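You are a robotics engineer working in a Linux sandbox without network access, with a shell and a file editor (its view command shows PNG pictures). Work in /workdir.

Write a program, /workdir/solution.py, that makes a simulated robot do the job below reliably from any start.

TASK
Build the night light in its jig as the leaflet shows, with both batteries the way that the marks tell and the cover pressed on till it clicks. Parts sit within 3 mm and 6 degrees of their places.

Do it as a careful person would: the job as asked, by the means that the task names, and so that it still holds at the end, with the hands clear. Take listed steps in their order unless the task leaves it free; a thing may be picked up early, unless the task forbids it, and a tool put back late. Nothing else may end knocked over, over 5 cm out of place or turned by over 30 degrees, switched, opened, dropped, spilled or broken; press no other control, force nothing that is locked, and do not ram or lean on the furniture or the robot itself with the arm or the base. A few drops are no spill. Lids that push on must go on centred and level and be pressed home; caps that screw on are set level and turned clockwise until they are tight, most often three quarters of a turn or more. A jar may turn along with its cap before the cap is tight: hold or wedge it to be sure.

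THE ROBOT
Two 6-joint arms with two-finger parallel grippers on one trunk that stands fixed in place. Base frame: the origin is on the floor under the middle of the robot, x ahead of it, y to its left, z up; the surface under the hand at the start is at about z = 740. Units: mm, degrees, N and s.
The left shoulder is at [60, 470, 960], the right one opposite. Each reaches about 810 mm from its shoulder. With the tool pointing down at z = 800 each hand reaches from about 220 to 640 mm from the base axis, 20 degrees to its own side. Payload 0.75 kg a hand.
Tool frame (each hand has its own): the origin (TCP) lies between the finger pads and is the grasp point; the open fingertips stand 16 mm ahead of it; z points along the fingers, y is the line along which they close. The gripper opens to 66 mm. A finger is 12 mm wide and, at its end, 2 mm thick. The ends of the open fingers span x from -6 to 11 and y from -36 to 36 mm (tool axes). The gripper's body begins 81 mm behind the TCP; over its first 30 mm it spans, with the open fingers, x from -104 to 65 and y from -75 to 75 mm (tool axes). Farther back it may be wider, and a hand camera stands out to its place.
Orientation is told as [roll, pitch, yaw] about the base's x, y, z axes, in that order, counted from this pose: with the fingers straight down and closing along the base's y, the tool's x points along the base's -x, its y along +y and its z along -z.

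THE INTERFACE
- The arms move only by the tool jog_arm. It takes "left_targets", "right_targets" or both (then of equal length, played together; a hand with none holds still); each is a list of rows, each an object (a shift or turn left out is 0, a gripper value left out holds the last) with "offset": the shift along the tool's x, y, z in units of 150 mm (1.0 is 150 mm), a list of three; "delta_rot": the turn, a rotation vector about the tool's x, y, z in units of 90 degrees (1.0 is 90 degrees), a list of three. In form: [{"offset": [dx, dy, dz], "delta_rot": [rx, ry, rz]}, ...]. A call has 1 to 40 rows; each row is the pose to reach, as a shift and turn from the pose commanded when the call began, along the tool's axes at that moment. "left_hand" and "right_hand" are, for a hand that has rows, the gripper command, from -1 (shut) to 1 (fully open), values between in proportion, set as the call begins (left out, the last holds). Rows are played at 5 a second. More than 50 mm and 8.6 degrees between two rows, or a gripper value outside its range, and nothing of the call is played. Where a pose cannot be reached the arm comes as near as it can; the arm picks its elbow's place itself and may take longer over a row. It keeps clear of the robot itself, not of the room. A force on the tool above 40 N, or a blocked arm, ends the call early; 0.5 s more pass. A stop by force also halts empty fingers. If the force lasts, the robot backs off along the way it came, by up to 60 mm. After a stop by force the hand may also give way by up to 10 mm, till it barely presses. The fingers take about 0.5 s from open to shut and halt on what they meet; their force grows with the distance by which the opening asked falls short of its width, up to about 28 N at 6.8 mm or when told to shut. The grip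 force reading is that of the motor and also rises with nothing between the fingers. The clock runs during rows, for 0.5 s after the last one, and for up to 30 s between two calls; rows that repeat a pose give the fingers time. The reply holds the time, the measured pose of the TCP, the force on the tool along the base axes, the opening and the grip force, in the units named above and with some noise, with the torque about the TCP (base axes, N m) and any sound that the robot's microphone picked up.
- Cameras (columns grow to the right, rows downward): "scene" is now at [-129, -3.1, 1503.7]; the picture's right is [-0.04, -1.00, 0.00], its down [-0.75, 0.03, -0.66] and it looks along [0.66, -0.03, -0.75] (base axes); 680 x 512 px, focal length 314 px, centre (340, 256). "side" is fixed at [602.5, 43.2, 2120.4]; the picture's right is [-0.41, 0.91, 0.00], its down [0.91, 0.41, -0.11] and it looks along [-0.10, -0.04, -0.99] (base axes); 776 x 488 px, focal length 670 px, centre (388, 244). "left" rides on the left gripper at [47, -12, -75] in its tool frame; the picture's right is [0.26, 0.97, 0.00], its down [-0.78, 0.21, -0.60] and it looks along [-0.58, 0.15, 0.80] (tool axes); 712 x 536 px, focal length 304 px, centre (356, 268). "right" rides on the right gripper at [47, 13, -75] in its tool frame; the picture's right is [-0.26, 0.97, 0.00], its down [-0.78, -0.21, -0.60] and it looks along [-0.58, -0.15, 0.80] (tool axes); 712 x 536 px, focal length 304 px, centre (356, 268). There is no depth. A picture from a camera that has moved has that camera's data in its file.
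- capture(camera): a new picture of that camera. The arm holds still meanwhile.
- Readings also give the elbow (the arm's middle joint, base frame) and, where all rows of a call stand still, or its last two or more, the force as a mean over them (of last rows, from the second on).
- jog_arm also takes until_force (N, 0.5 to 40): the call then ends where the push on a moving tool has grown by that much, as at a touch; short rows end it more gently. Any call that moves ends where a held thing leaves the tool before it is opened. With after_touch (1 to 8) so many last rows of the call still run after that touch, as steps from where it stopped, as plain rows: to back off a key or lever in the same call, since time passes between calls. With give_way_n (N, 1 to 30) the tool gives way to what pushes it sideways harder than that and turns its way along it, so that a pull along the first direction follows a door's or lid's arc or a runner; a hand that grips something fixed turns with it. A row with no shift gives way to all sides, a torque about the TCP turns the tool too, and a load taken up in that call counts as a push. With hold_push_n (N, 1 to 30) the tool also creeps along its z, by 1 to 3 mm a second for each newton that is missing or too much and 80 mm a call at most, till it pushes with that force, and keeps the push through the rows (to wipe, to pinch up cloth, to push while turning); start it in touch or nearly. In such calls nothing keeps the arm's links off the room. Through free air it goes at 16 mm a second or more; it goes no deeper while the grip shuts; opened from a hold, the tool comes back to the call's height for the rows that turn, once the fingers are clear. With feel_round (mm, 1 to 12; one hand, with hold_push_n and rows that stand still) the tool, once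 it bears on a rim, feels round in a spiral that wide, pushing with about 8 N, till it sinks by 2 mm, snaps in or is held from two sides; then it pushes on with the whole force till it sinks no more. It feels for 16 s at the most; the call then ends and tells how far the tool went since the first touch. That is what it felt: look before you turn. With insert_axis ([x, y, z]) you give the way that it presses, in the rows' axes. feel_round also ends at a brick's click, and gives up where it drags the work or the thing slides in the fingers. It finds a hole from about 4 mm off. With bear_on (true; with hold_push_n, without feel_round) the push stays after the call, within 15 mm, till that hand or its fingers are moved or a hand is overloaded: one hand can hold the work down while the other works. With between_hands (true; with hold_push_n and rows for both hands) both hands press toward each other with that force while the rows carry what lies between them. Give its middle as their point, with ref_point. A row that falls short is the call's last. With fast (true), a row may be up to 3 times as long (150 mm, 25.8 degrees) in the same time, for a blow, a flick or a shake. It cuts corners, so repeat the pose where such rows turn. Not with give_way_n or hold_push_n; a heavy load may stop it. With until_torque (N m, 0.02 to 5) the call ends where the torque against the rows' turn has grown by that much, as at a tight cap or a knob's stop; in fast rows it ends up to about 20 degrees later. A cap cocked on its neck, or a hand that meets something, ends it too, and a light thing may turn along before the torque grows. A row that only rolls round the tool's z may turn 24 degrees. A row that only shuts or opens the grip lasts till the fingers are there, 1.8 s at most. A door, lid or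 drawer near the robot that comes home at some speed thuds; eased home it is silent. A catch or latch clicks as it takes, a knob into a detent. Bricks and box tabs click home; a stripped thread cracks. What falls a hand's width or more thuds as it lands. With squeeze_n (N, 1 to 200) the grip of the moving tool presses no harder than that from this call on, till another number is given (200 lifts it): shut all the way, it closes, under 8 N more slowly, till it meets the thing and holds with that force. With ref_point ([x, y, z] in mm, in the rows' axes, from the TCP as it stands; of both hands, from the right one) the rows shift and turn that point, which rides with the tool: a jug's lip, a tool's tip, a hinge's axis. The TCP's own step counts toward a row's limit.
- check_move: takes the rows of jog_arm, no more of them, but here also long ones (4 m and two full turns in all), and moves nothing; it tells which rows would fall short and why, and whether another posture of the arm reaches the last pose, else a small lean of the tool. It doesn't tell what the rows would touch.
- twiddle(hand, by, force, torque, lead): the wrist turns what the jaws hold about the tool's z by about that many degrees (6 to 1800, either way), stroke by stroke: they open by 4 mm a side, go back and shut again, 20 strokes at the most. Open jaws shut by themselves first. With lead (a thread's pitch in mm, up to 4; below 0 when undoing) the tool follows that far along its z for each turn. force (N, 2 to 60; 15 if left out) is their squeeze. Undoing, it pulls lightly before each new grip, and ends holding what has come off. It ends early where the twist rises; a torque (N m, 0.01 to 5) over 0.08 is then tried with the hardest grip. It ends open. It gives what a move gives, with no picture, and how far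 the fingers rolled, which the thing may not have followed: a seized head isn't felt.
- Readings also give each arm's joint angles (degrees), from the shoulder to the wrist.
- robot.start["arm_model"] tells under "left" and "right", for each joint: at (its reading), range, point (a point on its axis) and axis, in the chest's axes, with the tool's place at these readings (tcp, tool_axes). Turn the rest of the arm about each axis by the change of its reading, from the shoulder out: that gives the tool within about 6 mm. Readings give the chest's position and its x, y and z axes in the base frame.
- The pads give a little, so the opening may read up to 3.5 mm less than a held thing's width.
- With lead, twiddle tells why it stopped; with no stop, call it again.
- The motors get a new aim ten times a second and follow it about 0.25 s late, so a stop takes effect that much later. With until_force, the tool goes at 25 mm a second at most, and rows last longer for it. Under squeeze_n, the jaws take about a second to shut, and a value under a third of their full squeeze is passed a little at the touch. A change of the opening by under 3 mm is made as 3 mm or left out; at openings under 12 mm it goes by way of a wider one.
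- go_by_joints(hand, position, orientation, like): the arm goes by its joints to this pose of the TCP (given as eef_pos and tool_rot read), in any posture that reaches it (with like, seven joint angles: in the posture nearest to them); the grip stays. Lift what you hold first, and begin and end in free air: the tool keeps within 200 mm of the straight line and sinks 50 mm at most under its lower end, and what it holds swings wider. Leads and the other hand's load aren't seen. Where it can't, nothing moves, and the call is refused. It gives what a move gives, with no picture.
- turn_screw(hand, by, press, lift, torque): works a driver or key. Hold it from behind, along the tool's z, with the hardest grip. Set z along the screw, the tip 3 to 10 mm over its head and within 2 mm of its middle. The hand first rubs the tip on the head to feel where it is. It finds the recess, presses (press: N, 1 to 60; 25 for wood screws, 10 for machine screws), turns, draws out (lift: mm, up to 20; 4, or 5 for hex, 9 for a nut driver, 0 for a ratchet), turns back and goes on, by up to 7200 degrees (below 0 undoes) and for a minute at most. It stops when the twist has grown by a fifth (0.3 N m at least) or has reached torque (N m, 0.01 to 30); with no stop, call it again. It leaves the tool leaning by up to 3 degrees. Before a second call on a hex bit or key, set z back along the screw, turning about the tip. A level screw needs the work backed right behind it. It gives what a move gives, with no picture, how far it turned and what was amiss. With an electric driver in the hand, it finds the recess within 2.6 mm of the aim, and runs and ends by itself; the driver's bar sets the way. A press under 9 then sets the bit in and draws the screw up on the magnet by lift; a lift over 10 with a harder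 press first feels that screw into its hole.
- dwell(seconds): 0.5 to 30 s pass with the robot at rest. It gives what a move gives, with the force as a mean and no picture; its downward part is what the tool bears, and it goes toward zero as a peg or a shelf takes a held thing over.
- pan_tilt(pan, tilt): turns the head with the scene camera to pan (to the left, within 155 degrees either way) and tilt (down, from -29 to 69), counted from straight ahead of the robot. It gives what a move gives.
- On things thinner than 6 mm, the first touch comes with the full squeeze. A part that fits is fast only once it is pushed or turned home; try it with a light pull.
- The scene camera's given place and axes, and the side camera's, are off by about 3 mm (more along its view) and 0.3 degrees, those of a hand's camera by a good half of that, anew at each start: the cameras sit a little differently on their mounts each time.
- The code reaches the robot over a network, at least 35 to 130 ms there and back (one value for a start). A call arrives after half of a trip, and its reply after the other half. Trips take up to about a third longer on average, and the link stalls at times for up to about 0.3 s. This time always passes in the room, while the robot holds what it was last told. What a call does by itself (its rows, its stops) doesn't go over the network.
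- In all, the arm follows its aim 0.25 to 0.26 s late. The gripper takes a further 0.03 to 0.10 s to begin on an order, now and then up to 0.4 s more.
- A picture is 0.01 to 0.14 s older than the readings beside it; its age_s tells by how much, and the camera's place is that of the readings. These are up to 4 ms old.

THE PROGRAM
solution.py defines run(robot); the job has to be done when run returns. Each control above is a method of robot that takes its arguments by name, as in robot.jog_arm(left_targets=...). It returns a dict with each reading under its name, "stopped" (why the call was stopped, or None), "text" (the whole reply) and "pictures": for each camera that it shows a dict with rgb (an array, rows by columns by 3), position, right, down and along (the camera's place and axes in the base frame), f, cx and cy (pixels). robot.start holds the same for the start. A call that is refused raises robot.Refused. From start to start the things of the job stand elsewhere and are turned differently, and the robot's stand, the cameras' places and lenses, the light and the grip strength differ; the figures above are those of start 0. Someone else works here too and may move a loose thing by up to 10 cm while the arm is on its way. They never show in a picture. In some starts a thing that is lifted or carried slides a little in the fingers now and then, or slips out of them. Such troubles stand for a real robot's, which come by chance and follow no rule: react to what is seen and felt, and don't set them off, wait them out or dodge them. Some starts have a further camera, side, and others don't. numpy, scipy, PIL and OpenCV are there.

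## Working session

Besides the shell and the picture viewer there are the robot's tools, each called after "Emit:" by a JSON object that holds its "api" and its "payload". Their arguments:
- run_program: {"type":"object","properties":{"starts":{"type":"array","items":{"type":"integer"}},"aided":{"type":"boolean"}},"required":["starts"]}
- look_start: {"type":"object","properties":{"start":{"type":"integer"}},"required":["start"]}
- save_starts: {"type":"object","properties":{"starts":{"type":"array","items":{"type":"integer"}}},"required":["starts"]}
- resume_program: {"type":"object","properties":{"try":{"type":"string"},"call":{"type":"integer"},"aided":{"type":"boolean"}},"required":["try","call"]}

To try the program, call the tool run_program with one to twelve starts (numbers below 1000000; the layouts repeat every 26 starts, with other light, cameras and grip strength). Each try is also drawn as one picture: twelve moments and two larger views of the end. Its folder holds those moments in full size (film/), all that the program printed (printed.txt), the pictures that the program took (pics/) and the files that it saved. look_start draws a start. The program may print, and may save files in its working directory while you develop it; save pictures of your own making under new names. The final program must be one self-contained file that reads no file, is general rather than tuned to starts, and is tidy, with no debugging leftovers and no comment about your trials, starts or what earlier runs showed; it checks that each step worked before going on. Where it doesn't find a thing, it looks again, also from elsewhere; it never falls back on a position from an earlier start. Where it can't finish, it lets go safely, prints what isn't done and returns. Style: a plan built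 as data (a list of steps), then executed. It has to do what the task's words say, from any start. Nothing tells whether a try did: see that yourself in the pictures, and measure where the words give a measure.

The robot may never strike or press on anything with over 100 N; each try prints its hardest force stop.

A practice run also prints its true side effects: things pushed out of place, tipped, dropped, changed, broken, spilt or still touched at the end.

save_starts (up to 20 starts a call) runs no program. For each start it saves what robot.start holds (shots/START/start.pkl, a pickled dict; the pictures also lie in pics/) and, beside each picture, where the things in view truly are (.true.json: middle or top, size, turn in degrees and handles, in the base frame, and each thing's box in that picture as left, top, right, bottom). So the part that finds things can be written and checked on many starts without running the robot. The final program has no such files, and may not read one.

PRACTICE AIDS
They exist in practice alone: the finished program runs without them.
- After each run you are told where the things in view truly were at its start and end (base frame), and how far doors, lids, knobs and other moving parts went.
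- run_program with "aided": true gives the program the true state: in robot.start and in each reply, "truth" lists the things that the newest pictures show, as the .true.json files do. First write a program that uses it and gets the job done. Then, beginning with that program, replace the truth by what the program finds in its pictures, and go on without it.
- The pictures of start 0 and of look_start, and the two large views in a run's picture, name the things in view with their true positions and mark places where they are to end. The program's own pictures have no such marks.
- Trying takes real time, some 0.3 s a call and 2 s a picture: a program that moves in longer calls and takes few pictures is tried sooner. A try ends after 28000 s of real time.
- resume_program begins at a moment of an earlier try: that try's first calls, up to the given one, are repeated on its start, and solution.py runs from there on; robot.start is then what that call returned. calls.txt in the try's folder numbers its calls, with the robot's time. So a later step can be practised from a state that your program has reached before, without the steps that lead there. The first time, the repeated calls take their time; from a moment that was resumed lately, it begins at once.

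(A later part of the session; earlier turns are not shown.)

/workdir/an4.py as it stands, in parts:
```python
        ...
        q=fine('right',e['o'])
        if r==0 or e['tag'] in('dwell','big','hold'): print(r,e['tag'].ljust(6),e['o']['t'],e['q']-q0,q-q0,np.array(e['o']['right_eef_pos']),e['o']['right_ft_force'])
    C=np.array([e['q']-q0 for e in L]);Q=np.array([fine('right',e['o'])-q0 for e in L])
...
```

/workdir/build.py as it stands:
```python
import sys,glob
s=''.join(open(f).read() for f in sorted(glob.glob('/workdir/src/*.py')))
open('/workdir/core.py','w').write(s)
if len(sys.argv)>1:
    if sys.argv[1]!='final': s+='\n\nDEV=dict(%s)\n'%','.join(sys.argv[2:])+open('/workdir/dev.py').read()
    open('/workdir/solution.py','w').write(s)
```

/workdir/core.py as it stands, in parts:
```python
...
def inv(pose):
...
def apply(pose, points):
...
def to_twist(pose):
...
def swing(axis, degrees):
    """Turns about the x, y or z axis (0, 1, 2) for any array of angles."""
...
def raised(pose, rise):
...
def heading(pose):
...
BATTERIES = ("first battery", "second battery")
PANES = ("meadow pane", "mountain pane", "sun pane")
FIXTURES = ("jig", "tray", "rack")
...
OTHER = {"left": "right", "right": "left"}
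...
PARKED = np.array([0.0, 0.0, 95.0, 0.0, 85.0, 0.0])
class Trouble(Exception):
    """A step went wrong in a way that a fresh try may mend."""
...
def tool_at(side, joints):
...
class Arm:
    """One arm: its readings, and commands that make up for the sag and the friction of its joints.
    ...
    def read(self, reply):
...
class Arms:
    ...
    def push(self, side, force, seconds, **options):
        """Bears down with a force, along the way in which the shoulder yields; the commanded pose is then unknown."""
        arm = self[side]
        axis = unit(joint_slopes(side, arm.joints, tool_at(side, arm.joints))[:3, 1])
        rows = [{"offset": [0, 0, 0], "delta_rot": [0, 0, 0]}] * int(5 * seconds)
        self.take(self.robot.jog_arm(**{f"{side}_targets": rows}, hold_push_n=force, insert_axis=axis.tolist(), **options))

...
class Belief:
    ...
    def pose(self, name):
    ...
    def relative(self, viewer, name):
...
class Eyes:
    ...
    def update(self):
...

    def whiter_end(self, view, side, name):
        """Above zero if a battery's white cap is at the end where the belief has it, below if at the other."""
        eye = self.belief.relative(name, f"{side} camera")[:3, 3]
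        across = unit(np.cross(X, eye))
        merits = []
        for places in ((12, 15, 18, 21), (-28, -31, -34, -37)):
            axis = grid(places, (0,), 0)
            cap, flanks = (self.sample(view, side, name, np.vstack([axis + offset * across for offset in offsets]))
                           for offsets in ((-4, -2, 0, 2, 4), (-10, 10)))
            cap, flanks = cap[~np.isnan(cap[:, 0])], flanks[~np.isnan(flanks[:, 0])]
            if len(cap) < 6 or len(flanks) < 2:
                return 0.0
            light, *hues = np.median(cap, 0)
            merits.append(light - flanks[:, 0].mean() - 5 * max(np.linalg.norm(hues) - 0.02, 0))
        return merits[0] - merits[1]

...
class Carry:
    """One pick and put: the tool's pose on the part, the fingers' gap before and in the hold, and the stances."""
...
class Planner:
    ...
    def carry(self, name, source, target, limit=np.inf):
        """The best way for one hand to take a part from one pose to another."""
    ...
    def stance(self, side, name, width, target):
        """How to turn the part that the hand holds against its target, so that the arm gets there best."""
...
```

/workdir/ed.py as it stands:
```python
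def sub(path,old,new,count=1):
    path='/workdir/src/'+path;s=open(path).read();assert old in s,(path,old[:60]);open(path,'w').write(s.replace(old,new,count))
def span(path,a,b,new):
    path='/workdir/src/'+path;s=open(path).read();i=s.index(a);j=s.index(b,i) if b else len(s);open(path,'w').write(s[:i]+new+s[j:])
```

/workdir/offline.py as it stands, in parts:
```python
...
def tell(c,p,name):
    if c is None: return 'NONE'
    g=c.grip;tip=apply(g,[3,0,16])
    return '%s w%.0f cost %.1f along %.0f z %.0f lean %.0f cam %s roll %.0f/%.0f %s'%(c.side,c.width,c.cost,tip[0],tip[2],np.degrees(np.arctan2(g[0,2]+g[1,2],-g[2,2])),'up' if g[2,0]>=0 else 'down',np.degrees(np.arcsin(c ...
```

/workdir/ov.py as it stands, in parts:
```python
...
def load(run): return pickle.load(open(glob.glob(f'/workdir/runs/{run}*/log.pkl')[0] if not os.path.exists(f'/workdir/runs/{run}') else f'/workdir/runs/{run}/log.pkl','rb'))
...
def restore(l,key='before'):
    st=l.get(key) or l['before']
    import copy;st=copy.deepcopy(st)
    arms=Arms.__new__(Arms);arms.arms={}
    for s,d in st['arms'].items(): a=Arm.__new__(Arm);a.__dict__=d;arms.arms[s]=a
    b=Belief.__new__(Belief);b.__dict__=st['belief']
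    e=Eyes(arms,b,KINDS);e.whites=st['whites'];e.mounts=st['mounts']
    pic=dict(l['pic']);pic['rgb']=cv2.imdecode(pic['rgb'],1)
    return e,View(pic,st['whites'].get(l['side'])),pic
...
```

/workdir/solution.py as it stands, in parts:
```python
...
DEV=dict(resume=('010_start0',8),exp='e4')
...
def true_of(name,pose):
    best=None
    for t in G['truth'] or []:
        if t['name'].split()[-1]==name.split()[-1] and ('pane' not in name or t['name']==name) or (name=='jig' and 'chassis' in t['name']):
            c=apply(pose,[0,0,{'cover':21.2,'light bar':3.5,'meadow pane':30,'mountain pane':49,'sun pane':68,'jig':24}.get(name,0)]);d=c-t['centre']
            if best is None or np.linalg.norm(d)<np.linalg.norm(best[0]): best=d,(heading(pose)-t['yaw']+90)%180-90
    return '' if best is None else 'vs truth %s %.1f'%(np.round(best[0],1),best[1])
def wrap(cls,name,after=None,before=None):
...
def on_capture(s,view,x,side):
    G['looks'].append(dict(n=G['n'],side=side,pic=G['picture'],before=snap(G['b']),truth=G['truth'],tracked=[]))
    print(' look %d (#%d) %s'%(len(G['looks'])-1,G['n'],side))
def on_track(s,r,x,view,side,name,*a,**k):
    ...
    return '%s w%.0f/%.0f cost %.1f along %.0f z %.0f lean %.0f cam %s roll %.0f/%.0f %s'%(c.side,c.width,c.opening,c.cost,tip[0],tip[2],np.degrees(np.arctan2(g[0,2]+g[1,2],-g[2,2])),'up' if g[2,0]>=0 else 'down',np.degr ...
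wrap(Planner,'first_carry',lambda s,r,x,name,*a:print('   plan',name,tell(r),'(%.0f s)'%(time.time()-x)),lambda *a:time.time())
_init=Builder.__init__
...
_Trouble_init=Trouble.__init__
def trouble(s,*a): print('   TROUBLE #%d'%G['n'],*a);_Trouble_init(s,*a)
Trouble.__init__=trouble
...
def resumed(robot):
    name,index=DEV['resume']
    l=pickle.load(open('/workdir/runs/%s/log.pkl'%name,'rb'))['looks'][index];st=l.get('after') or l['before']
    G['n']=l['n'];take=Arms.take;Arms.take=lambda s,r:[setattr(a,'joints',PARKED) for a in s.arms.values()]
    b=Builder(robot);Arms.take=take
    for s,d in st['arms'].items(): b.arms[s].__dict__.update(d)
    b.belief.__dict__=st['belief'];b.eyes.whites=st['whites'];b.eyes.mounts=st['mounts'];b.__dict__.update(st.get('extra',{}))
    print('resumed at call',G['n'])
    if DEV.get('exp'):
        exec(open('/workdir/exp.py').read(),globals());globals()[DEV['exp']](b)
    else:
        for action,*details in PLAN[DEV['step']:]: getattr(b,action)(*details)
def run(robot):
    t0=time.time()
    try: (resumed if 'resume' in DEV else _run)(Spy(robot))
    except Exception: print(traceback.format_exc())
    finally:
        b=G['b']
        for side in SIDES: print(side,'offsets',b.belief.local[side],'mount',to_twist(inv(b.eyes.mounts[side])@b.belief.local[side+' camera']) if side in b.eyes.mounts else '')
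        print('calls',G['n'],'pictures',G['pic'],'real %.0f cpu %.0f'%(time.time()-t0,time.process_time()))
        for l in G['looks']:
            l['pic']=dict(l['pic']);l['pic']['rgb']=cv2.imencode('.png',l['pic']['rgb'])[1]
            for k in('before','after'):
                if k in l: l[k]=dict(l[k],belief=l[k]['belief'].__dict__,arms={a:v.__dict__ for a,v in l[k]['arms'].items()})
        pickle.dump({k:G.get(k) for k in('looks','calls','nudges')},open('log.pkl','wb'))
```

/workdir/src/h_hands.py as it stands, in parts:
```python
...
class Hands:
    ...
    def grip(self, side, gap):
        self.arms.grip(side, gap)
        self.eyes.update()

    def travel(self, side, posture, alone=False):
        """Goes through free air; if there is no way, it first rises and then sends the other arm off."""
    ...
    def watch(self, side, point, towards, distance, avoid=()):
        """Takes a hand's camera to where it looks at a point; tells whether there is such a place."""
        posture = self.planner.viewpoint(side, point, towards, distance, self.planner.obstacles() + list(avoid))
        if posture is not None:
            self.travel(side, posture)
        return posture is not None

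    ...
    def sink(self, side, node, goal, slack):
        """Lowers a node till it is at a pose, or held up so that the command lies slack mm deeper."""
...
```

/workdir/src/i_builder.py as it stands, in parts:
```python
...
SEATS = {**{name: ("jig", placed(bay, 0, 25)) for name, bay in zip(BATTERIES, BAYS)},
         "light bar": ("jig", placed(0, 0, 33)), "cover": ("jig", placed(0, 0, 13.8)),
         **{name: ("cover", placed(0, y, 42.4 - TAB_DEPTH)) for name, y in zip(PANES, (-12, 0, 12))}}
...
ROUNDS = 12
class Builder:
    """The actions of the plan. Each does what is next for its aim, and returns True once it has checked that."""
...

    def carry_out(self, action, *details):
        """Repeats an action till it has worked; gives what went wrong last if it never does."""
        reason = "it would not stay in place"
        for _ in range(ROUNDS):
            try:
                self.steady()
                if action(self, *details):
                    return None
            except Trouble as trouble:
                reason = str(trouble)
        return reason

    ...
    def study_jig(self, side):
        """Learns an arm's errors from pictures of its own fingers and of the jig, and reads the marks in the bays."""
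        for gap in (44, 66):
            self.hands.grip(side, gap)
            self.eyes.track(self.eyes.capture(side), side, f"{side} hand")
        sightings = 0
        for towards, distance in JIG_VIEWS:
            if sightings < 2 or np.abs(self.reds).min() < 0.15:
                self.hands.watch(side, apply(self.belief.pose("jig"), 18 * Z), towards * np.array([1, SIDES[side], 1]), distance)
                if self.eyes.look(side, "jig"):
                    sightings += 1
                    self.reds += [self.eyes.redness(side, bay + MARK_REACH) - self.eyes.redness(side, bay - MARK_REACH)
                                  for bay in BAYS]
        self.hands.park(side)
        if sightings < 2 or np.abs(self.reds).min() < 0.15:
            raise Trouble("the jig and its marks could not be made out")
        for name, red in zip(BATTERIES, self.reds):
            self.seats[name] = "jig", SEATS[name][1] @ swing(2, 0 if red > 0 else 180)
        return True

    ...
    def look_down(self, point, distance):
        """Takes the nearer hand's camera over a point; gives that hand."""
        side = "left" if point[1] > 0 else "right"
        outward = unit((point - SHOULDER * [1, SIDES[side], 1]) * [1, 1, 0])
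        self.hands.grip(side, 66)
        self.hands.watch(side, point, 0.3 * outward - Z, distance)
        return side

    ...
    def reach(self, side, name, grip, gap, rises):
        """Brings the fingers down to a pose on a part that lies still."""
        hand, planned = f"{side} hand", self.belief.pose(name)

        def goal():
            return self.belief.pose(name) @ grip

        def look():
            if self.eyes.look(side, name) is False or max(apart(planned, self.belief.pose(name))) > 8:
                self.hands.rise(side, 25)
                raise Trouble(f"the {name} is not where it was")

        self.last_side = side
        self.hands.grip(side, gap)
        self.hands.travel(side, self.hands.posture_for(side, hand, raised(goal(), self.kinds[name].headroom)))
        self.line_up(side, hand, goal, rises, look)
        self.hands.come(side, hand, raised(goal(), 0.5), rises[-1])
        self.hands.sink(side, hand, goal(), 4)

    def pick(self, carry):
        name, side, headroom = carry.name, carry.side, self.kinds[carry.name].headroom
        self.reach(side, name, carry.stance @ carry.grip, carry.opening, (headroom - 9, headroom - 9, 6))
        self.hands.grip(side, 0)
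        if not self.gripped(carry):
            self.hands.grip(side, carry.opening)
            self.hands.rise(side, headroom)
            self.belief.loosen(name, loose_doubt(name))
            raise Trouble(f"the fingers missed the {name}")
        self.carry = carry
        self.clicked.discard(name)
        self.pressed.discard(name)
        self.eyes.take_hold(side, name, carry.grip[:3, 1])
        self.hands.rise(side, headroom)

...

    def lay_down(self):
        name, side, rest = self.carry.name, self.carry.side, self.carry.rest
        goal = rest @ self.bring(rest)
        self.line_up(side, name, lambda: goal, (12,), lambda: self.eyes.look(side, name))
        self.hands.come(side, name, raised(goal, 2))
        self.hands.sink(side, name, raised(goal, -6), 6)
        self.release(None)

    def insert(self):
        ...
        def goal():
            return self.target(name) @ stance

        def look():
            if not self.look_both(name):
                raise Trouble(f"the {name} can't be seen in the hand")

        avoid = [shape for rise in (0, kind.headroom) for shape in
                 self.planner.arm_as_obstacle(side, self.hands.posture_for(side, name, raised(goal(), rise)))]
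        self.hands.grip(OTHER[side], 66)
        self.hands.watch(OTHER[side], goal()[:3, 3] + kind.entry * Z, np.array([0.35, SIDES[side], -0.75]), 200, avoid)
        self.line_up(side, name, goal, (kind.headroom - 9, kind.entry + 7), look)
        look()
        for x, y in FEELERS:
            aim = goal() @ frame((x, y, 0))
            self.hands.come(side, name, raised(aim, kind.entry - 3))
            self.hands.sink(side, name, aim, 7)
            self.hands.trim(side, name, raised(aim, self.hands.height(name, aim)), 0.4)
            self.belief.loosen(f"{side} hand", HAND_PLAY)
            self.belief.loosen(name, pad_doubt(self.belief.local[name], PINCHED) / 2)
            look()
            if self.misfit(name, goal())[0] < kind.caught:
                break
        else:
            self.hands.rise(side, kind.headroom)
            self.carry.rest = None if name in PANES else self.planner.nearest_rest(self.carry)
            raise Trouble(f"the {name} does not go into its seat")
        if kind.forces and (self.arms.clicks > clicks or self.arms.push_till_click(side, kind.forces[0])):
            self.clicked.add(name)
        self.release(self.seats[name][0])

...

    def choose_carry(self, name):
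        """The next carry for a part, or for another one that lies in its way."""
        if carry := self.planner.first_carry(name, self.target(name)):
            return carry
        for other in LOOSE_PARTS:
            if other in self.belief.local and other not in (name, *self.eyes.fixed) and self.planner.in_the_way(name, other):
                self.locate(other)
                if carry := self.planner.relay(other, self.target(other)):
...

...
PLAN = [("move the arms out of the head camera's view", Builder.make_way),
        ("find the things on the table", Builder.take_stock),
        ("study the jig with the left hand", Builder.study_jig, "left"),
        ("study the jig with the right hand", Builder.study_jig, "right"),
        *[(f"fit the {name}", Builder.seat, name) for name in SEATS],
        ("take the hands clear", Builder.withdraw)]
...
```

```bash
cd /workdir && python - <<'E'
from ed import *
sub('h_hands.py','''        self.arms.grip(side, gap)
        self.eyes.update()''','''        if gap == 0 or abs(self.arms[side].gap - gap) > 1.5:
            self.arms.grip(side, gap)
            self.eyes.update()''')
sub('h_hands.py','''        """Takes a hand's camera to where it looks at a point; tells whether there is such a place."""''','''        """Takes an empty hand to where its camera looks at a point, if there is such a place, and opens it wide."""''')
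sub('h_hands.py','''            self.travel(side, posture)
        return posture is not None''','''            self.travel(side, posture)
            self.grip(side, 66)''')
P='i_builder.py'
sub(P,'''        self.hands.grip(side, 66)
        self.hands.watch(side, point''','''        self.hands.watch(side, point''')
sub(P,'''        self.hands.grip(OTHER[side], 66)
''','')
sub(P,'''raised(goal(), 0.5), rises[-1])
        self.hands.sink(side, hand, goal(), 4)''','''raised(goal(), 0.5), rises[-1] - 1)
        self.hands.sink(side, hand, goal(), 6)''')
import pickle
L=pickle.load(open('runs/015_start10/log.pkl','rb'))
for n,k,kw,o in L['calls'][-4:]: print(n,k,kw,o['right_finger_gap'],o['right_finger_force'],o['right_ft_force'],o['right_eef_pos'],o['t'])
E
cat > dev.py <<'E'
import pickle,time,copy,traceback,os
np.set_printoptions(precision=1,suppress=True,linewidth=220)
G=dict(n=0,looks=[],truth=None,calls=[],b=None,pic=0,fits=[])
class Spy:
    def __init__(s,r): s.r=r;s.start=r.start;s.Refused=r.Refused
    def __getattr__(s,k):
        f=getattr(s.r,k)
        def g(**kw):
            o=f(**kw);G['n']+=1
            if o.get('truth'): G['truth']=o['truth']
            if k=='capture': G['picture']=o['pictures'][kw['camera']];G['pic']+=1
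            else: G['calls'].append((G['n'],k,{a:b for a,b in kw.items() if 'targets' not in a},{a:b for a,b in o.items() if a!='pictures'}));G['reply']=o
            if o.get('stopped') or o.get('heard') or 'short' in o['text'] or DEV.get('text'):
                print('   !#%d'%G['n'],k,kw.get('hold_push_n',''),' '.join(l for l in o['text'].split('\n') if not l.startswith(('left','right','t:','chest','head')))[:300])
            return o
        return g
def snap(b):
    return dict(belief=copy.deepcopy(b.belief),arms=copy.deepcopy(b.arms.arms),whites=dict(b.eyes.whites),mounts=dict(b.eyes.mounts),
                eyes=copy.deepcopy({k:v for k,v in b.eyes.__dict__.items() if k not in('arms','kinds','belief','view')}),
                extra=copy.deepcopy({k:(v.__dict__ if isinstance(v,Carry) else v) for k,v in b.__dict__.items() if k not in('arms','kinds','belief','eyes','planner','hands')}),step=G.get('step'))
def true_of(name,pose):
    best=None
    for t in G['truth'] or []:
        if t['name'].split()[-1]==name.split()[-1] and ('pane' not in name or t['name']==name) or (name=='jig' and 'chassis' in t['name']):
            c=apply(pose,[0,0,{'cover':21.2,'light bar':3.5,'meadow pane':30,'mountain pane':49,'sun pane':68,'jig':24}.get(name,0)]);d=c-t['centre']
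            if best is None or np.linalg.norm(d)<np.linalg.norm(best[0]): best=d,(heading(pose)-t['yaw']+90)%180-90
    return '' if best is None else 'vs truth %s %.1f'%(np.round(best[0],1),best[1])
def wrap(cls,name,after=None,before=None):
    if not hasattr(cls,name): return
    f=getattr(cls,name)
    def g(self,*a,**k):
        x=before(self,*a,**k) if before else None
        r=f(self,*a,**k)
        if after: after(self,r,x,*a,**k)
        return r
    g.__name__=name
    setattr(cls,name,g)
def on_capture(s,view,x,side):
    G['looks'].append(dict(n=G['n'],side=side,pic=G['picture'],before=snap(G['b']),truth=G['truth'],tracked=[]))
    print(' look %d (#%d) %s'%(len(G['looks'])-1,G['n'],side))
def pre_track(s,view,side,name,*a): G['fits']=[];return s.belief.relative(side+' camera',name)
def on_track(s,r,x,view,side,name,*a,**k):
    G['looks'][-1]['after']=snap(G['b'])
    if r is None: return
    G['looks'][-1]['tracked'].append(name)
    if name in s.fixed and r and len(G['fits'])==1 and not DEV.get('all'): return
    print('    %s%d %s %s %s moved %s'%('~' if r and len(G['fits'])==1 else '?',len(G['looks'])-1,name,r,' / '.join('%.2f of %.0f s%.1f'%(f.share,f.expected,f.surprise) for f in G['fits']),np.round(to_twist(inv(x)@s.belief.relative(side+' camera',name)),1)),true_of(name,s.belief.pose(name)) if name in s.kinds else '')
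def on_survey(s,r,x,names,*a):
    G['looks'].append(dict(n=G['n'],side='scene',pic=G['picture'],before=x,after=snap(G['b']),truth=G['truth'],tracked=list(names)))
    print(' survey %d (#%d)'%(len(G['looks'])-1,G['n']),'; '.join('%s %s'%(n[:6],'%.0f %.0f %.0f'%(*s.belief.pose(n)[:2,3],heading(s.belief.pose(n))) if n in s.belief.local else 'MISSING') for n in names))
wrap(Eyes,'capture',on_capture)
wrap(Eyes,'fit',lambda s,r,*a,**k:G['fits'].append(r))
wrap(Eyes,'track',on_track,pre_track)
wrap(Eyes,'survey',on_survey,lambda *a:snap(G['b']))
wrap(Eyes,'search',lambda s,r,x,side,name,*a:print('   search',len(G['looks'])-1,name,r,s.belief.pose(name)[:3,3] if r else ''))
wrap(Eyes,'whiter_end',lambda s,r,x,view,side,name:print('    ~whiter %.2f'%r) if r>0.1 else print('    ?whiter %.2f look %d'%(r,len(G['looks'])-1)))
wrap(Eyes,'take_hold',lambda s,r,x,side,name,*a:print('   gap',s.arms[side].gap,'F',G['reply'][side+'_finger_force'],'off plan',to_twist(s.belief.local[name]@G['b'].carry.grip)))
wrap(Hands,'trim',lambda s,r,x,side,node,goal,share:print('   %s'%('peck' if share<0.5 else '~trim'),to_twist(inv(goal)@s.belief.pose(node))))
wrap(Hands,'travel',lambda s,r,x,side,posture,*a:print('   ~travel #%d'%G['n'],side,np.round(s.belief.pose(side)[:3,3]),'q',np.round(posture)))
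def on_misfit(s,r,x,name,goal):
    P=s.belief.pose(name);d=to_twist(inv(goal)@P)
    if abs(d[5])>90: d=to_twist(inv(goal)@P@swing(2,180))
    if r[1]<30: print('   misfit %d over %.1f beside %.1f'%(len(G['looks'])-1,*r),d,true_of(name,P))
wrap(Builder,'misfit',on_misfit)
def tell(c):
    if c is None: return 'NONE'
    g=c.grip;tip=apply(g,[3,0,16])
    return '%s %s w%.0f/%.0f cost %.1f along %.0f z %.0f lean %.0f cam %s roll %.0f %s'%(c.name,c.side,c.width,c.opening,c.cost,tip[0],tip[2],np.degrees(np.arctan2(g[0,2]+g[1,2],-g[2,2])),'up' if g[2,0]>=0 else 'down',np.degrees(np.arcsin(c.stance[2,1])),'' if c.rest is None else 'REST %s %.0f'%(c.rest[:2,3],heading(c.rest)))
wrap(Builder,'choose_carry',lambda s,r,x,name,*a:print('   plan',tell(r),'(%.0f s)'%(time.time()-x)),lambda *a:time.time())
wrap(Arms,'push_till_click',lambda s,r,x,side,forces:print('   pushed',forces,r,'moved',tool_at(side,s[side].joints)[:3,3]-x),lambda s,side,*a:tool_at(side,s[side].joints)[:3,3])
for _n in ('pick','insert','lay_down','release','press','locate'):
    wrap(Builder,_n,None,lambda s,*a,_n=_n,**k:print(' -',_n,'#%d'%G['n']))
def on_step(s,action,*details):
    G['step']=[p[1:] for p in PLAN].index((action,*details));print('==',G['step'],action.__name__,*details,'#%d'%G['n'])
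wrap(Builder,'carry_out',None,on_step)
_init=Builder.__init__
def init(s,robot): G['b']=s;_init(s,robot)
Builder.__init__=init
_Trouble_init=Trouble.__init__
def trouble(s,*a): print('   TROUBLE #%d'%G['n'],*a);_Trouble_init(s,*a)
Trouble.__init__=trouble
if DEV.get('until'): del PLAN[DEV['until']:]
if DEV.get('skip'): PLAN[:]=[p for i,p in enumerate(PLAN) if i not in DEV['skip']]
if DEV.get('rounds'): ROUNDS=DEV['rounds']
if DEV.get('patch'): exec(open('/workdir/exp.py').read(),globals());globals()[DEV['patch']]()
_run=run
def resumed(robot):
    global Builder
    name,index=DEV['resume']
    l=pickle.load(open('/workdir/runs/%s/log.pkl'%name,'rb'))['looks'][index];st=l.get('after') or l['before']
    G['n']=l['n'];read=Arm.read;Arm.read=lambda s,r:setattr(s,'joints',PARKED)
    b=Builder(robot);Arm.read=read
    for s,d in st['arms'].items(): b.arms[s].__dict__.update(d)
    b.belief.__dict__=st['belief'];b.eyes.__dict__.update(st['eyes']);b.__dict__.update(st['extra'])
    if b.carry: b.carry=Carry(**b.carry)
    print('resumed at call',G['n'])
    if DEV.get('exp'):
        exec(open('/workdir/exp.py').read(),globals());globals()[DEV['exp']](b)
    else:
        del PLAN[:DEV.get('step',st['step'])];Builder=lambda r:b;_run(robot)
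def run(robot):
    t0=time.time()
    try: (resumed if 'resume' in DEV else _run)(Spy(robot))
    except Exception: print(traceback.format_exc())
    finally:
        b=G['b']
        print('calls',G['n'],'pictures',G['pic'],'real %.0f cpu %.0f'%(time.time()-t0,time.process_time()))
        for l in G['looks']:
            l['pic']=dict(l['pic']);l['pic']['rgb']=cv2.imencode('.png',l['pic']['rgb'])[1]
            for k in('before','after'):
                if k in l: l[k]=dict(l[k],belief=l[k]['belief'].__dict__,arms={a:v.__dict__ for a,v in l[k]['arms'].items()})
        pickle.dump({k:G.get(k) for k in('looks','calls')},open('log.pkl','wb'))
        print('\n'*DEV.get('pad',0))
E
rm dev_extra.py; mv exp.py old/exp1.py; echo > exp.py
cat > sh.sh <<'E'
#!/bin/bash
grep -v -e '^ look' -e '^ *~' -e '^$' runs/$1/printed.txt | sed 's/  */ /g; s/\[ /[/g' | cut -c1-${2:-200}
E
sed -i "s/e.whites=st\['whites'\];e.mounts=st\['mounts'\]/e.whites=st['whites'];e.mounts=st['mounts'];e.__dict__.update(st.get('eyes',{}))/" ov.py
python build.py dev; python -m pyflakes core.py 2>&1 | head; python -c "import solution"
```

```text
148 jog_arm {} 20.0 0.0 [-10.8, -10.6, 2.4] [483.8, -208.8, 791.2] 195.9
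149 jog_arm {} 20.0 0.1 [-11.3, -10.5, 1.3] [482.1, -208.7, 790.5] 196.8
150 jog_arm {'right_hand': -1.0} 1.7 32.6 [2.9, 2.2, 2.0] [482.6, -208.2, 790.1] 198.2
151 jog_arm {} 0.0 25.7 [2.4, 3.2, -0.1] [481.8, -206.7, 841.3] 200.9
python3.13: No module named pyflakes
```

```bash
cd /workdir && python - <<'E'
s=open('dev.py').read()
s=s.replace("def run(robot):\n    t0=time.time()\n","def run(robot):\n    import builtins\n    global print\n    out=open('dev.txt','w',buffering=1)\n    def print(*a):\n        builtins.print(*a,file=out)\n        if str(a[0]).startswith(('Stopped','The night','Traceback','calls')): builtins.print(str(a[0])[-300:],*a[1:])\n    t0=time.time()\n")
s=s.replace("        print('\\n'*DEV.get('pad',0))\n","")
open('dev.py','w').write(s)
E
sed -i 's/printed.txt/dev.txt/' sh.sh; python build.py dev; python -c "import solution"
```

```text
(no output)
```

Emit:
{"api": "run_program", "payload": {"starts": [26,27,36,39], "aided": true}}

```text
start 26: the program ran to its end; ended at 652 s after 462 calls; force stops 0; side effects: none; picture: runs/018_start26/film.png
truly, at the start (base frame, mm): light bar middle [550.0, 260.0, 759.0], turned -90.0 degrees; meadow pane middle [485.0, -250.0, 776.0], turned -90.0 degrees; mountain pane middle [550.0, -250.0, 795.0], turned -90.0 degrees; sun pane middle [615.0, -250.0, 814.0], turned -90.0 degrees; battery middle [443.0, 81.0, 747.0], turned 162.0 degrees; battery middle [453.0, 10.0, 747.0], turned -8.0 degrees; wooden cover middle [620.0, 260.0, 769.0], turned -89.0 degrees; night light chassis middle [540.0, 0.0, 764.0], turned -90.0 degrees
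truly, at the end (base frame, mm): light bar middle [539.0, 0.0, 777.0], turned -90.0 degrees; meadow pane middle [528.0, 0.0, 815.0], turned -90.0 degrees; mountain pane middle [539.0, -1.0, 834.0], turned -90.0 degrees; sun pane middle [551.0, 0.0, 852.0], turned -90.0 degrees; battery middle [540.0, 29.0, 765.0], turned -90.0 degrees; battery middle [540.0, -29.0, 765.0], turned -91.0 degrees; wooden cover middle [540.0, 0.0, 775.0], turned -90.0 degrees; night light chassis middle [540.0, 0.0, 764.0], turned -90.0 degrees; leaflet middle [876.0, -5.0, 873.0], turned -82.0 degrees
Stopped because the sun pane is not where it was. Not done: fit the sun pane; take the hands clear
calls 462 pictures 191 real 1236 cpu 83

start 27: the program ran to its end; ended at 321 s after 171 calls; force stops 0; side effects: lamp chassis was pushed out of place; lamp cell is still touched; lamp cell does not stay where it was left; lamp chassis does not stay where it was left; picture: runs/018_start27/film.png
truly, at the start (base frame, mm): light bar middle [550.0, 160.0, 759.0], turned -90.0 degrees; meadow pane middle [485.0, -350.0, 776.0], turned -90.0 degrees; mountain pane middle [550.0, -350.0, 795.0], turned -90.0 degrees; sun pane middle [615.0, -350.0, 814.0], turned -90.0 degrees; battery middle [414.0, -134.0, 747.0], turned -63.0 degrees; battery middle [402.0, -203.0, 747.0], turned 13.0 degrees; wooden cover middle [643.0, -107.0, 761.0], turned 98.0 degrees; night light chassis middle [540.0, -100.0, 764.0], turned -90.0 degrees
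truly, at the end (base frame, mm): light bar middle [550.0, 160.0, 759.0], turned -90.0 degrees; meadow pane middle [485.0, -350.0, 776.0], turned -90.0 degrees; mountain pane middle [550.0, -350.0, 795.0], turned -90.0 degrees; sun pane middle [615.0, -350.0, 814.0], turned -90.0 degrees; battery middle [537.0, -72.0, 795.0], turned -89.0 degrees; battery middle [538.0, -130.0, 792.0], turned -89.0 degrees; wooden cover middle [643.0, -107.0, 761.0], turned 98.0 degrees; night light chassis middle [538.0, -101.0, 793.0], turned -89.0 degrees; leaflet middle [850.0, -94.0, 873.0], turned -91.0 degrees
Stopped because the right arm can't get there from where it stands. Not done: fit the second battery; fit the light bar; fit the cover; fit the meadow pane; fit the mountain pane; fit the sun pane; take the hands clear
calls 171 pictures 67 real 521 cpu 29

start 36: the program ran to its end; ended at 673 s after 385 calls; force stops 0; side effects: none; picture: runs/018_start36/film.png
truly, at the start (base frame, mm): light bar middle [550.0, 260.0, 759.0], turned -90.0 degrees; meadow pane middle [485.0, -250.0, 776.0], turned -90.0 degrees; mountain pane middle [550.0, -250.0, 795.0], turned -90.0 degrees; sun pane middle [615.0, -250.0, 814.0], turned -90.0 degrees; battery middle [442.0, 35.0, 747.0], turned 23.0 degrees; battery middle [420.0, 221.0, 752.0], turned -5.0 degrees; wooden cover middle [618.0, 288.0, 769.0], turned 96.0 degrees; night light chassis middle [540.0, 0.0, 764.0], turned -90.0 degrees
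truly, at the end (base frame, mm): light bar middle [540.0, 0.0, 777.0], turned 90.0 degrees; meadow pane middle [529.0, 0.0, 815.0], turned -90.0 degrees; mountain pane middle [541.0, 0.0, 834.0], turned -90.0 degrees; sun pane middle [550.0, 0.0, 852.0], turned -90.0 degrees; battery middle [540.0, -29.0, 766.0], turned -90.0 degrees; battery middle [540.0, 29.0, 765.0], turned -90.0 degrees; wooden cover middle [540.0, 0.0, 775.0], turned 90.0 degrees
The night light is built.
calls 385 pictures 138 real 1096 cpu 50

start 39: the program ran to its end; ended at 488 s after 281 calls; force stops 0; side effects: none; picture: runs/018_start39/film.png
truly, at the start (base frame, mm): light bar middle [550.0, 310.0, 759.0], turned -90.0 degrees; meadow pane middle [485.0, -200.0, 776.0], turned -90.0 degrees; mountain pane middle [550.0, -200.0, 795.0], turned -90.0 degrees; sun pane middle [615.0, -200.0, 814.0], turned -90.0 degrees; battery middle [367.0, 121.0, 747.0], turned -23.0 degrees; battery middle [503.0, 353.0, 755.0], turned 98.0 degrees; wooden cover middle [620.0, 310.0, 769.0], turned -90.0 degrees; night light chassis middle [540.0, 50.0, 764.0], turned -90.0 degrees
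truly, at the end (base frame, mm): light bar middle [540.0, 50.0, 777.0], turned 90.0 degrees; meadow pane middle [528.0, 50.0, 815.0], turned -90.0 degrees; mountain pane middle [540.0, 49.0, 834.0], turned -90.0 degrees; sun pane middle [552.0, 49.0, 852.0], turned -90.0 degrees; battery middle [540.0, 21.0, 765.0], turned -90.0 degrees; battery middle [540.0, 79.0, 765.0], turned -89.0 degrees; wooden cover middle [540.0, 50.0, 775.0], turned -90.0 degrees
The night light is built.
calls 281 pictures 111 real 755 cpu 33
```

```bash
cd /workdir; ./sh.sh 018_start27 170 | head -90
```

```text
== 0 make_way #0
== 1 take_stock #4
 survey 0 (#6) jig 540 -97 -91; tray 551 164 -90; rack 533 -340 -89; leafle 752 -87 -90; cover 640 -99 97; light 550 164 90; first 400 -196 11; second 405 -113 119
== 2 study_jig left #6
== 3 study_jig right #15
== 4 seat first battery #24
 - locate #24
 ?whiter -0.30 look 9
 plan first battery right w14/25 cost 1.0 along -2 z -3 lean -24 cam up roll 0 (0 s)
 - pick #26
 ?10 first battery True 0.69 of 60 s1.0 / 0.73 of 60 s0.3 moved [0.4 0.2 -0.5 0.1 -0. -0. ] vs truth [1.7 0.7 -0.1] 0.1
 gap 12.6 F 33.3 off plan [0.2 0. -0.5 0. 0. 0. ]
 - insert #38
 ?whiter -0.11 look 13
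 ?whiter -0.38 look 15
 ?16 first battery True 0.69 of 73 s0.4 / 0.75 of 73 s0.3 moved [0.1 -0.1 -0.3 -0.1 -1.1 0.2] vs truth [1.9 -1.2 0.2] 0.1
 ?whiter -0.04 look 17
 ?18 first battery True 0.67 of 71 s0.3 / 0.70 of 70 s0.1 moved [-0.1 -0. 0. -0. 0. 0. ] vs truth [2. -0.9 -0. ] -0.3
 peck [-0.2 0.5 0. -0.4 0.2 0. ]
 ?whiter -0.17 look 19
 ?20 first battery True 0.65 of 72 s0.3 / 0.80 of 71 s1.1 moved [-0.6 0.3 1.6 0.3 2.8 -0.6] vs truth [3.1 -0.7 1.6] -0.8
 misfit 20 over 5.4 beside 1.4 [-1. 0.7 4.1 -0.2 2.9 -0.6] vs truth [3.1 -0.7 1.6] -0.8
 !#56 jog_arm 6 heard: snap
 pushed (6, 11) True moved [0.3 -0.5 -3.7]
 - release #57
 - locate #59
 misfit 22 over 0.3 beside 0.9 [-0.5 0.6 -0.5 0. 1.7 -0.2] vs truth [2. -0.2 1. ] -0.4
== 5 seat second battery #61
 - locate #61
 plan second battery right w14/25 cost 0.6 along -0 z -4 lean -6 cam up roll 0 (0 s)
 - pick #64
 ?whiter 0.08 look 25
 ?whiter 0.10 look 26
 gap 12.6 F 33.0 off plan [-1.7 -0. -0.5 0. -0.5 0. ]
 - insert #75
 ?whiter -0.32 look 30
 ?whiter -0.04 look 32
 peck [0.1 1.2 0. 0.2 0.1 -0.1]
 ?whiter -0.38 look 33
 ?whiter -0.48 look 34
 ?34 second battery True 0.67 of 75 s1.6 / 0.74 of 76 s1.1 moved [2. -0.6 2.6 -0. 4. 0.5] vs truth [3. 16.9 2.6] 0.3
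 !#93 jog_arm 6 heard: snap
 pushed (6, 11) True moved [-0.2 -0.4 -3.9]
 - release #94
 - locate #96
 plan second battery right w14/25 cost 4.1 along 1 z -2 lean 12 cam up roll 0 (0 s)
 - pick #98
 ?whiter -0.16 look 37
 ?whiter -0.14 look 38
 ?whiter -0.10 look 39
 TROUBLE #111 the fingers missed the second battery
 - locate #111
 ?41 second battery True 0.60 of 58 s1.0 / 0.85 of 71 s0.5 moved [-0.4 -0.8 2.5 -0. 0.5 2. ] vs truth [2.7 17.1 3.9] 0.2
 ?whiter -0.18 look 41
 plan second battery right w14/25 cost 4.7 along 1 z -2 lean 12 cam up roll 0 (0 s)
 - pick #113
 ?whiter -0.24 look 42
 ?whiter -0.22 look 43
 ?whiter -0.14 look 44
 gap 12.1 F 33.3 off plan [-0.5 -0. -0.3 -0. -0.1 -0. ]
 - insert #124
 ?46 jig False 0.43 of 381 s0.5 / 0.43 of 384 s0.3 moved [0. 0. 0. 0. 0. 0.] vs truth [1.5 38.5 -26.5] 0.8
 ?46 second battery True 0.58 of 74 s0.8 / 0.56 of 75 s0.7 moved [0.1 -0.3 -0.5 -0.1 -0.2 0. ] vs truth [1.2 -20. 4.1] 0.7
 ?whiter -0.26 look 46
 TROUBLE #129 the right arm can't get there from where it stands
 - insert #129
 ?48 jig False 0.23 of 282 s0.3 / 0.36 of 283 s2.3 moved [0. 0. 0. 0. 0. 0.] vs truth [5.6 0.5 -27.5] -1.3
 ?whiter -0.45 look 48
 ?48 second battery True 0.70 of 65 s1.2 / 0.70 of 64 s0.9 moved [0.8 0.7 0.4 0. 2.7 2. ] vs truth [1.7 17.6 4.3] 0.2
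 TROUBLE #133 the right arm can't get there from where it stands
 - insert #133
 ?50 jig False 0.40 of 381 s0.6 / 0.41 of 381 s0.5 moved [0. 0. 0. 0. 0. 0.] vs truth [1.5 39.5 -26.5] -0.3
 ?50 second battery False 0.47 of 82 s0.3 / 0.50 of 73 s0.2 moved [0. 0. 0. 0. 0. 0.] vs truth [1.7 -20. 4.5] 0.7
 TROUBLE #138 the second battery can't be seen in the hand
 - insert #138
 ?52 jig False 0.40 of 381 s0.6 / 0.41 of 382 s0.4 moved [0. 0. 0. 0. 0. 0.] vs truth [1.5 39.5 -26.5] -0.2
 ?52 second battery False 0.53 of 72 s0.3 / 0.60 of 71 s1.0 moved [0. 0. 0. 0. 0. 0.] vs truth [1.5 -19.8 4.1] 0.7
 TROUBLE #142 the second battery can't be seen in the hand
 - insert #142
 ?54 jig False 0.40 of 381 s0.6 / 0.41 of 380 s0.4 moved [0. 0. 0. 0. 0. 0.] vs truth [1.5 39.6 -25.6] -0.2
 ?54 second battery True 0.57 of 73 s0.3 / 0.60 of 71 s1.1 moved [-0. 0. -0.3 0. 1.9 0.1] vs truth [1.4 -19.6 3.5] 1.2
 ?whiter -0.19 look 54
 TROUBLE #146 the right arm can't get there from where it stands
 - insert #146
 ?55 jig True 0.70 of 373 s0.8 / 0.70 of 373 s0.4 moved [-0.4 -0.3 -0.1 -0.1 0.1 -0.1] vs truth [3.5 0.6 -26.5] -1.2
 ?56 jig False 0.27 of 280 s0.8 / 0.40 of 279 s1.8 moved [0. 0. 0. 0. 0. 0.] vs truth [3.5 0.6 -26.5] -1.3
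 ?whiter -0.50 look 56
 ?56 second battery True 0.69 of 63 s1.6 / 0.72 of 60 s1.0 moved [1. 0.7 0.2 0. 3.8 1.9] vs truth [2.1 17.1 3.4] -0.1
 TROUBLE #150 the right arm can't get there from where it stands
 - insert #150
```

```bash
cd /workdir && ./sh.sh 018_start39 150
```

```text
== 0 make_way #0
== 1 take_stock #4
 survey 0 (#6) jig 545 56 -90; tray 552 319 -88; rack 560 -194 -86; leafle 725 72 -103; cover 628 316 94; light 553 319 92; first 357 132 160; second 
== 2 study_jig left #6
== 3 study_jig right #15
== 4 seat first battery #24
 - locate #24
 plan first battery left w14/25 cost 0.6 along 1 z -3 lean 18 cam up roll 0 (0 s)
 - pick #26
 ?10 jig False 0.00 of 25 s0.0 / 0.00 of 0 s0.0 moved [0. 0. 0. 0. 0. 0.] vs truth [0.7 -2.2 -0.2] -0.4
 ?11 jig False 0.00 of 21 s0.0 / 0.00 of 0 s0.0 moved [0. 0. 0. 0. 0. 0.] vs truth [0.4 -1.9 -0.1] -0.3
 ?12 jig False 0.00 of 23 s0.0 / 0.00 of 0 s0.0 moved [0. 0. 0. 0. 0. 0.] vs truth [0.5 -1.9 -0.1] -0.3
 gap 12.5 F 32.7 off plan [1.2 0. -0.2 0. 0.4 0. ]
 - insert #38
 ?whiter 0.00 look 13
 peck [0.8 1.1 0. 0.4 -0.3 -0. ]
 misfit 20 over 4.1 beside 0.9 [0.1 0.8 4. 0.1 -0.3 -0.2] vs truth [1.2 -2. -0.9] -0.5
 !#55 jog_arm 11 heard: snap
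 pushed (6, 11) True moved [-0.2 -0.6 -5.1]
 - release #56
 - locate #58
 misfit 22 over -0.6 beside 0.8 [0.1 0.5 -0.7 0.5 -0.3 0.6] vs truth [0.9 -1.8 -0.6] -0.7
== 5 seat second battery #60
 - locate #60
 ?whiter -0.20 look 23
 ?23 light bar True 0.00 of 240 s2.8 / 0.99 of 243 s1.3 moved [7. -6.8 -0.4 0.6 -0.7 1.5] vs truth [12.6 4.2 -7.1] 1.2
 plan second battery left w14/25 cost 3.5 along 1 z -1 lean 18 cam up roll 6 (0 s)
 - pick #63
 ?24 second battery True 0.57 of 55 s1.4 / 1.00 of 54 s0.7 moved [-1.2 -0.2 -1.3 -0. -0.2 0.4] vs truth [0. -0.9 -0.4] 0.2
 gap 12.5 F 32.8 off plan [-0.6 -0. 0.2 -0. -0.2 -0. ]
 - insert #75
 ?whiter -0.04 look 28
 ?whiter 0.03 look 30
 peck [0.9 0.9 -0.2 0.2 -0.3 0. ]
 misfit 34 over 3.2 beside 0.7 [0.4 1.2 2.8 0.1 -0.4 0. ] vs truth [0.6 -2.3 -0.1] -1.4
 !#95 jog_arm 11 heard: snap
 pushed (6, 11) True moved [0.5 -0.6 -5.3]
 - release #96
 - locate #98
 misfit 36 over 0.1 beside 0.9 [0.2 0.6 -0.4 12.7 -1.1 0.6] vs truth [-0.3 -2.1 -0. ] -0.9
== 6 seat light bar #100
 - locate #100
 ?37 light bar True 0.15 of 485 s1.4 / 1.00 of 527 s2.1 moved [-5.9 10.1 5.8 -0.2 2. -1.6] vs truth [0.7 0. -6. ] -0.4
 ?37 cover True 1.00 of 364 s6.1 / 1.00 of 359 s0.9 moved [0.1 2.2 -2.6 1.1 -0.1 0. ] vs truth [-0.7 -3.4 -2.1] -0.7
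 plan light bar left w36/42 cost 4.8 along 23 z 3 lean -18 cam up roll -6 (1 s)
 - pick #103
 ?38 light bar False 0.99 of 603 s5.2 / 0.97 of 606 s0.6 moved [0. 0. 0. 0. 0. 0.] vs truth [1.1 -0.3 -5.5] -0.4
 TROUBLE #107 the light bar is not where it was
 - locate #107
 ?39 light bar True 0.99 of 511 s3.9 / 1.00 of 513 s0.6 moved [-0.5 -0.9 2.9 -0.6 0.7 -0. ] vs truth [1.9 -0.7 -2.6] -0.5
 plan light bar left w36/42 cost 3.1 along -23 z 3 lean 18 cam up roll -3 (1 s)
 - pick #110
 ?40 light bar True 0.97 of 657 s3.9 / 0.97 of 657 s0.5 moved [-0.8 -0.5 1.3 0.4 -1.3 0.2] vs truth [1.7 -3. -5.9] -0.1
 gap 34.8 F 33.2 off plan [0. 0. -0.2 0. -0.1 0. ]
 - insert #121
 ?44 light bar True 0.98 of 690 s4.1 / 1.00 of 689 s1.6 moved [2. -0.3 1.5 1.2 -0.7 -0.1] vs truth [1.5 -4.5 -3.6] -0.4
 peck [1.1 2.4 0. 0.7 -0.5 0.2]
 misfit 50 over 8.7 beside 2.7 [0.4 2.3 8.1 0.5 -0.5 0.3] vs truth [1.1 -4.1 -4.1] -0.2
 peck [0.3 -0. -0. 0. -0.2 -0.1]
 misfit 52 over -0.4 beside 0.4 [-0.4 0. -0.5 -0.2 -0.1 -0. ] vs truth [0.9 -4.3 -3.7] -0.5
 - release #140
 - locate #142
 misfit 54 over -0.8 beside 0.2 [-0.1 0.1 -0.9 0.2 -0. -0.1] vs truth [1. -4.5 -4.1] -0.5
== 7 seat cover #144
 - locate #144
 plan cover left w56/66 cost 0.4 along -2 z 22 lean -30 cam up roll 0 (0 s)
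 - pick #147
 gap 55.4 F 33.2 off plan [1.4 0. -1.4 0. 0.1 0. ]
 - insert #157
 peck [-0.5 -1.4 0. -0. 0. -0.1]
 misfit 66 over 0.6 beside 1.5 [0.5 -1.3 0. 0.3 -0.4 -0.1] vs truth [1.2 -2.2 -4.3] -0.5
 !#174 jog_arm 24 heard: snap
 pushed (10, 17, 24, 30) True moved [-0.8 -2.7 -6.7]
 - release #175
 - locate #177
 ?67 cover True 0.99 of 320 s3.9 / 0.98 of 321 s1.2 moved [2.8 0.4 5.2 1.1 -2. 0.2] vs truth [0.8 -2.3 -3.9] -0.4
 misfit 68 over -1.1 beside 0.9 [-0.1 0.9 -1.3 0.2 -0.1 0. ] vs truth [0.6 -2.4 -3.7] -0.3
== 8 seat meadow pane #179
 - locate #179
 plan meadow pane right w3/20 cost 1.7 along 7 z 31 lean -48 cam up roll 0 (0 s)
 - pick #181
 ?70 meadow pane True 0.41 of 147 s0.2 / 0.68 of 202 s1.3 moved [-0.1 -4.8 0.5 -4.8 0.2 0. ] vs truth [-3.6 -3.2 -1.3] -0.3
 ?71 meadow pane True 0.29 of 153 s0.2 / 0.90 of 69 s1.4 moved [0.8 3.8 -4.2 4.4 -0.5 0.3] vs truth [-2.5 -3.8 -5.7] -0.0
 gap 1.8 F 33.1 off plan [-0.1 0. 0.8 0. -0.1 0. ]
 - insert #192
 peck [0.4 -0.3 -0. -0.2 -0.3 -0.1]
 misfit 80 over -0.4 beside 0.6 [-0.2 -0.4 -0.6 -0.4 0.2 -0.2] vs truth [0.8 -4.4 -3.8] -0.6
 - release #209
 - locate #211
 misfit 82 over 0.0 beside 1.0 [-0.9 -0.2 -0. 0.2 0.1 -0.3] vs truth [0.5 -3.5 -3.3] -0.7
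== 9 seat mountain pane #213
 - locate #213
 plan mountain pane right w3/20 cost 2.2 along 7 z 67 lean -60 cam up roll 0 (0 s)
 - pick #216
 ?84 mountain pane True 0.45 of 122 s0.6 / 0.89 of 57 s0.1 moved [0.4 0.1 -0.2 -0.1 -0.1 0.1] vs truth [-1.6 -4.2 -2. ] -0.4
 ?85 mountain pane True 0.46 of 126 s0.4 / 0.83 of 58 s0.9 moved [4.5 -3.3 -1.8 -1.8 -0.9 1.7] vs truth [-3.4 -7.8 -3.9] 1.4
 gap 1.8 F 32.7 off plan [0.1 0. 0.3 0. -0.1 -0. ]
 - insert #227
 ?90 jig True 0.65 of 18 s0.4 / 0.68 of 17 s0.2 moved [-0.1 0.1 0. 0. 0. -0. ] vs truth [0.2 -3. -2.1] -0.4
 peck [0.7 0.4 -0. 0. 0.1 -0.3]
 misfit 94 over 0.2 beside 0.7 [0.6 0. 0.2 -0.1 -0. -0.3] vs truth [0.9 -4. -3. ] -0.8
 - release #242
 - locate #244
 ?96 mountain pane False 0.43 of 56 s0.8 / 0.57 of 83 s1.2 moved [0. 0. 0. 0. 0. 0.] vs truth [1. -3.7 -3.3] -0.4
 misfit 96 over 0.1 beside 0.9 [0.6 0.6 -0.1 0.4 -0.3 0.1] vs truth [1. -3.7 -3.3] -0.4
== 10 seat sun pane #246
 - locate #246
 plan sun pane right w3/20 cost 2.5 along 17 z 97 lean -60 cam up roll 0 (0 s)
 - pick #249
 ?98 jig True 0.42 of 52 s0.4 / 0.91 of 17 s0.3 moved [0.1 -0.1 0.7 -0.1 0.1 -0.1] vs truth [0.3 -2.8 -2. ] -0.4
 gap 1.8 F 32.5 off plan [1.1 0. -0. 0. 0. -0. ]
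 - insert #260
 peck [0.5 0.3 -0. -0.3 0.1 -0.3]
 misfit 108 over 0.2 beside 0.3 [0.2 0. -0.1 -0.2 0.4 -0.2] vs truth [1.1 -4. -2.3] -0.7
 - release #275
 - locate #277
 ?110 sun pane False 0.47 of 68 s0.7 / 0.59 of 75 s1.8 moved [0. 0. 0. 0. 0. 0.] vs truth [1.3 -3.7 -2. ] -0.5
 misfit 110 over 0.4 beside 0.7 [-0. 0.7 0.2 0.1 0.3 -0. ] vs truth [1.3 -3.7 -2. ] -0.5
== 11 withdraw #279
The night light is built.
calls 281 pictures 111 real 755 cpu 33
```

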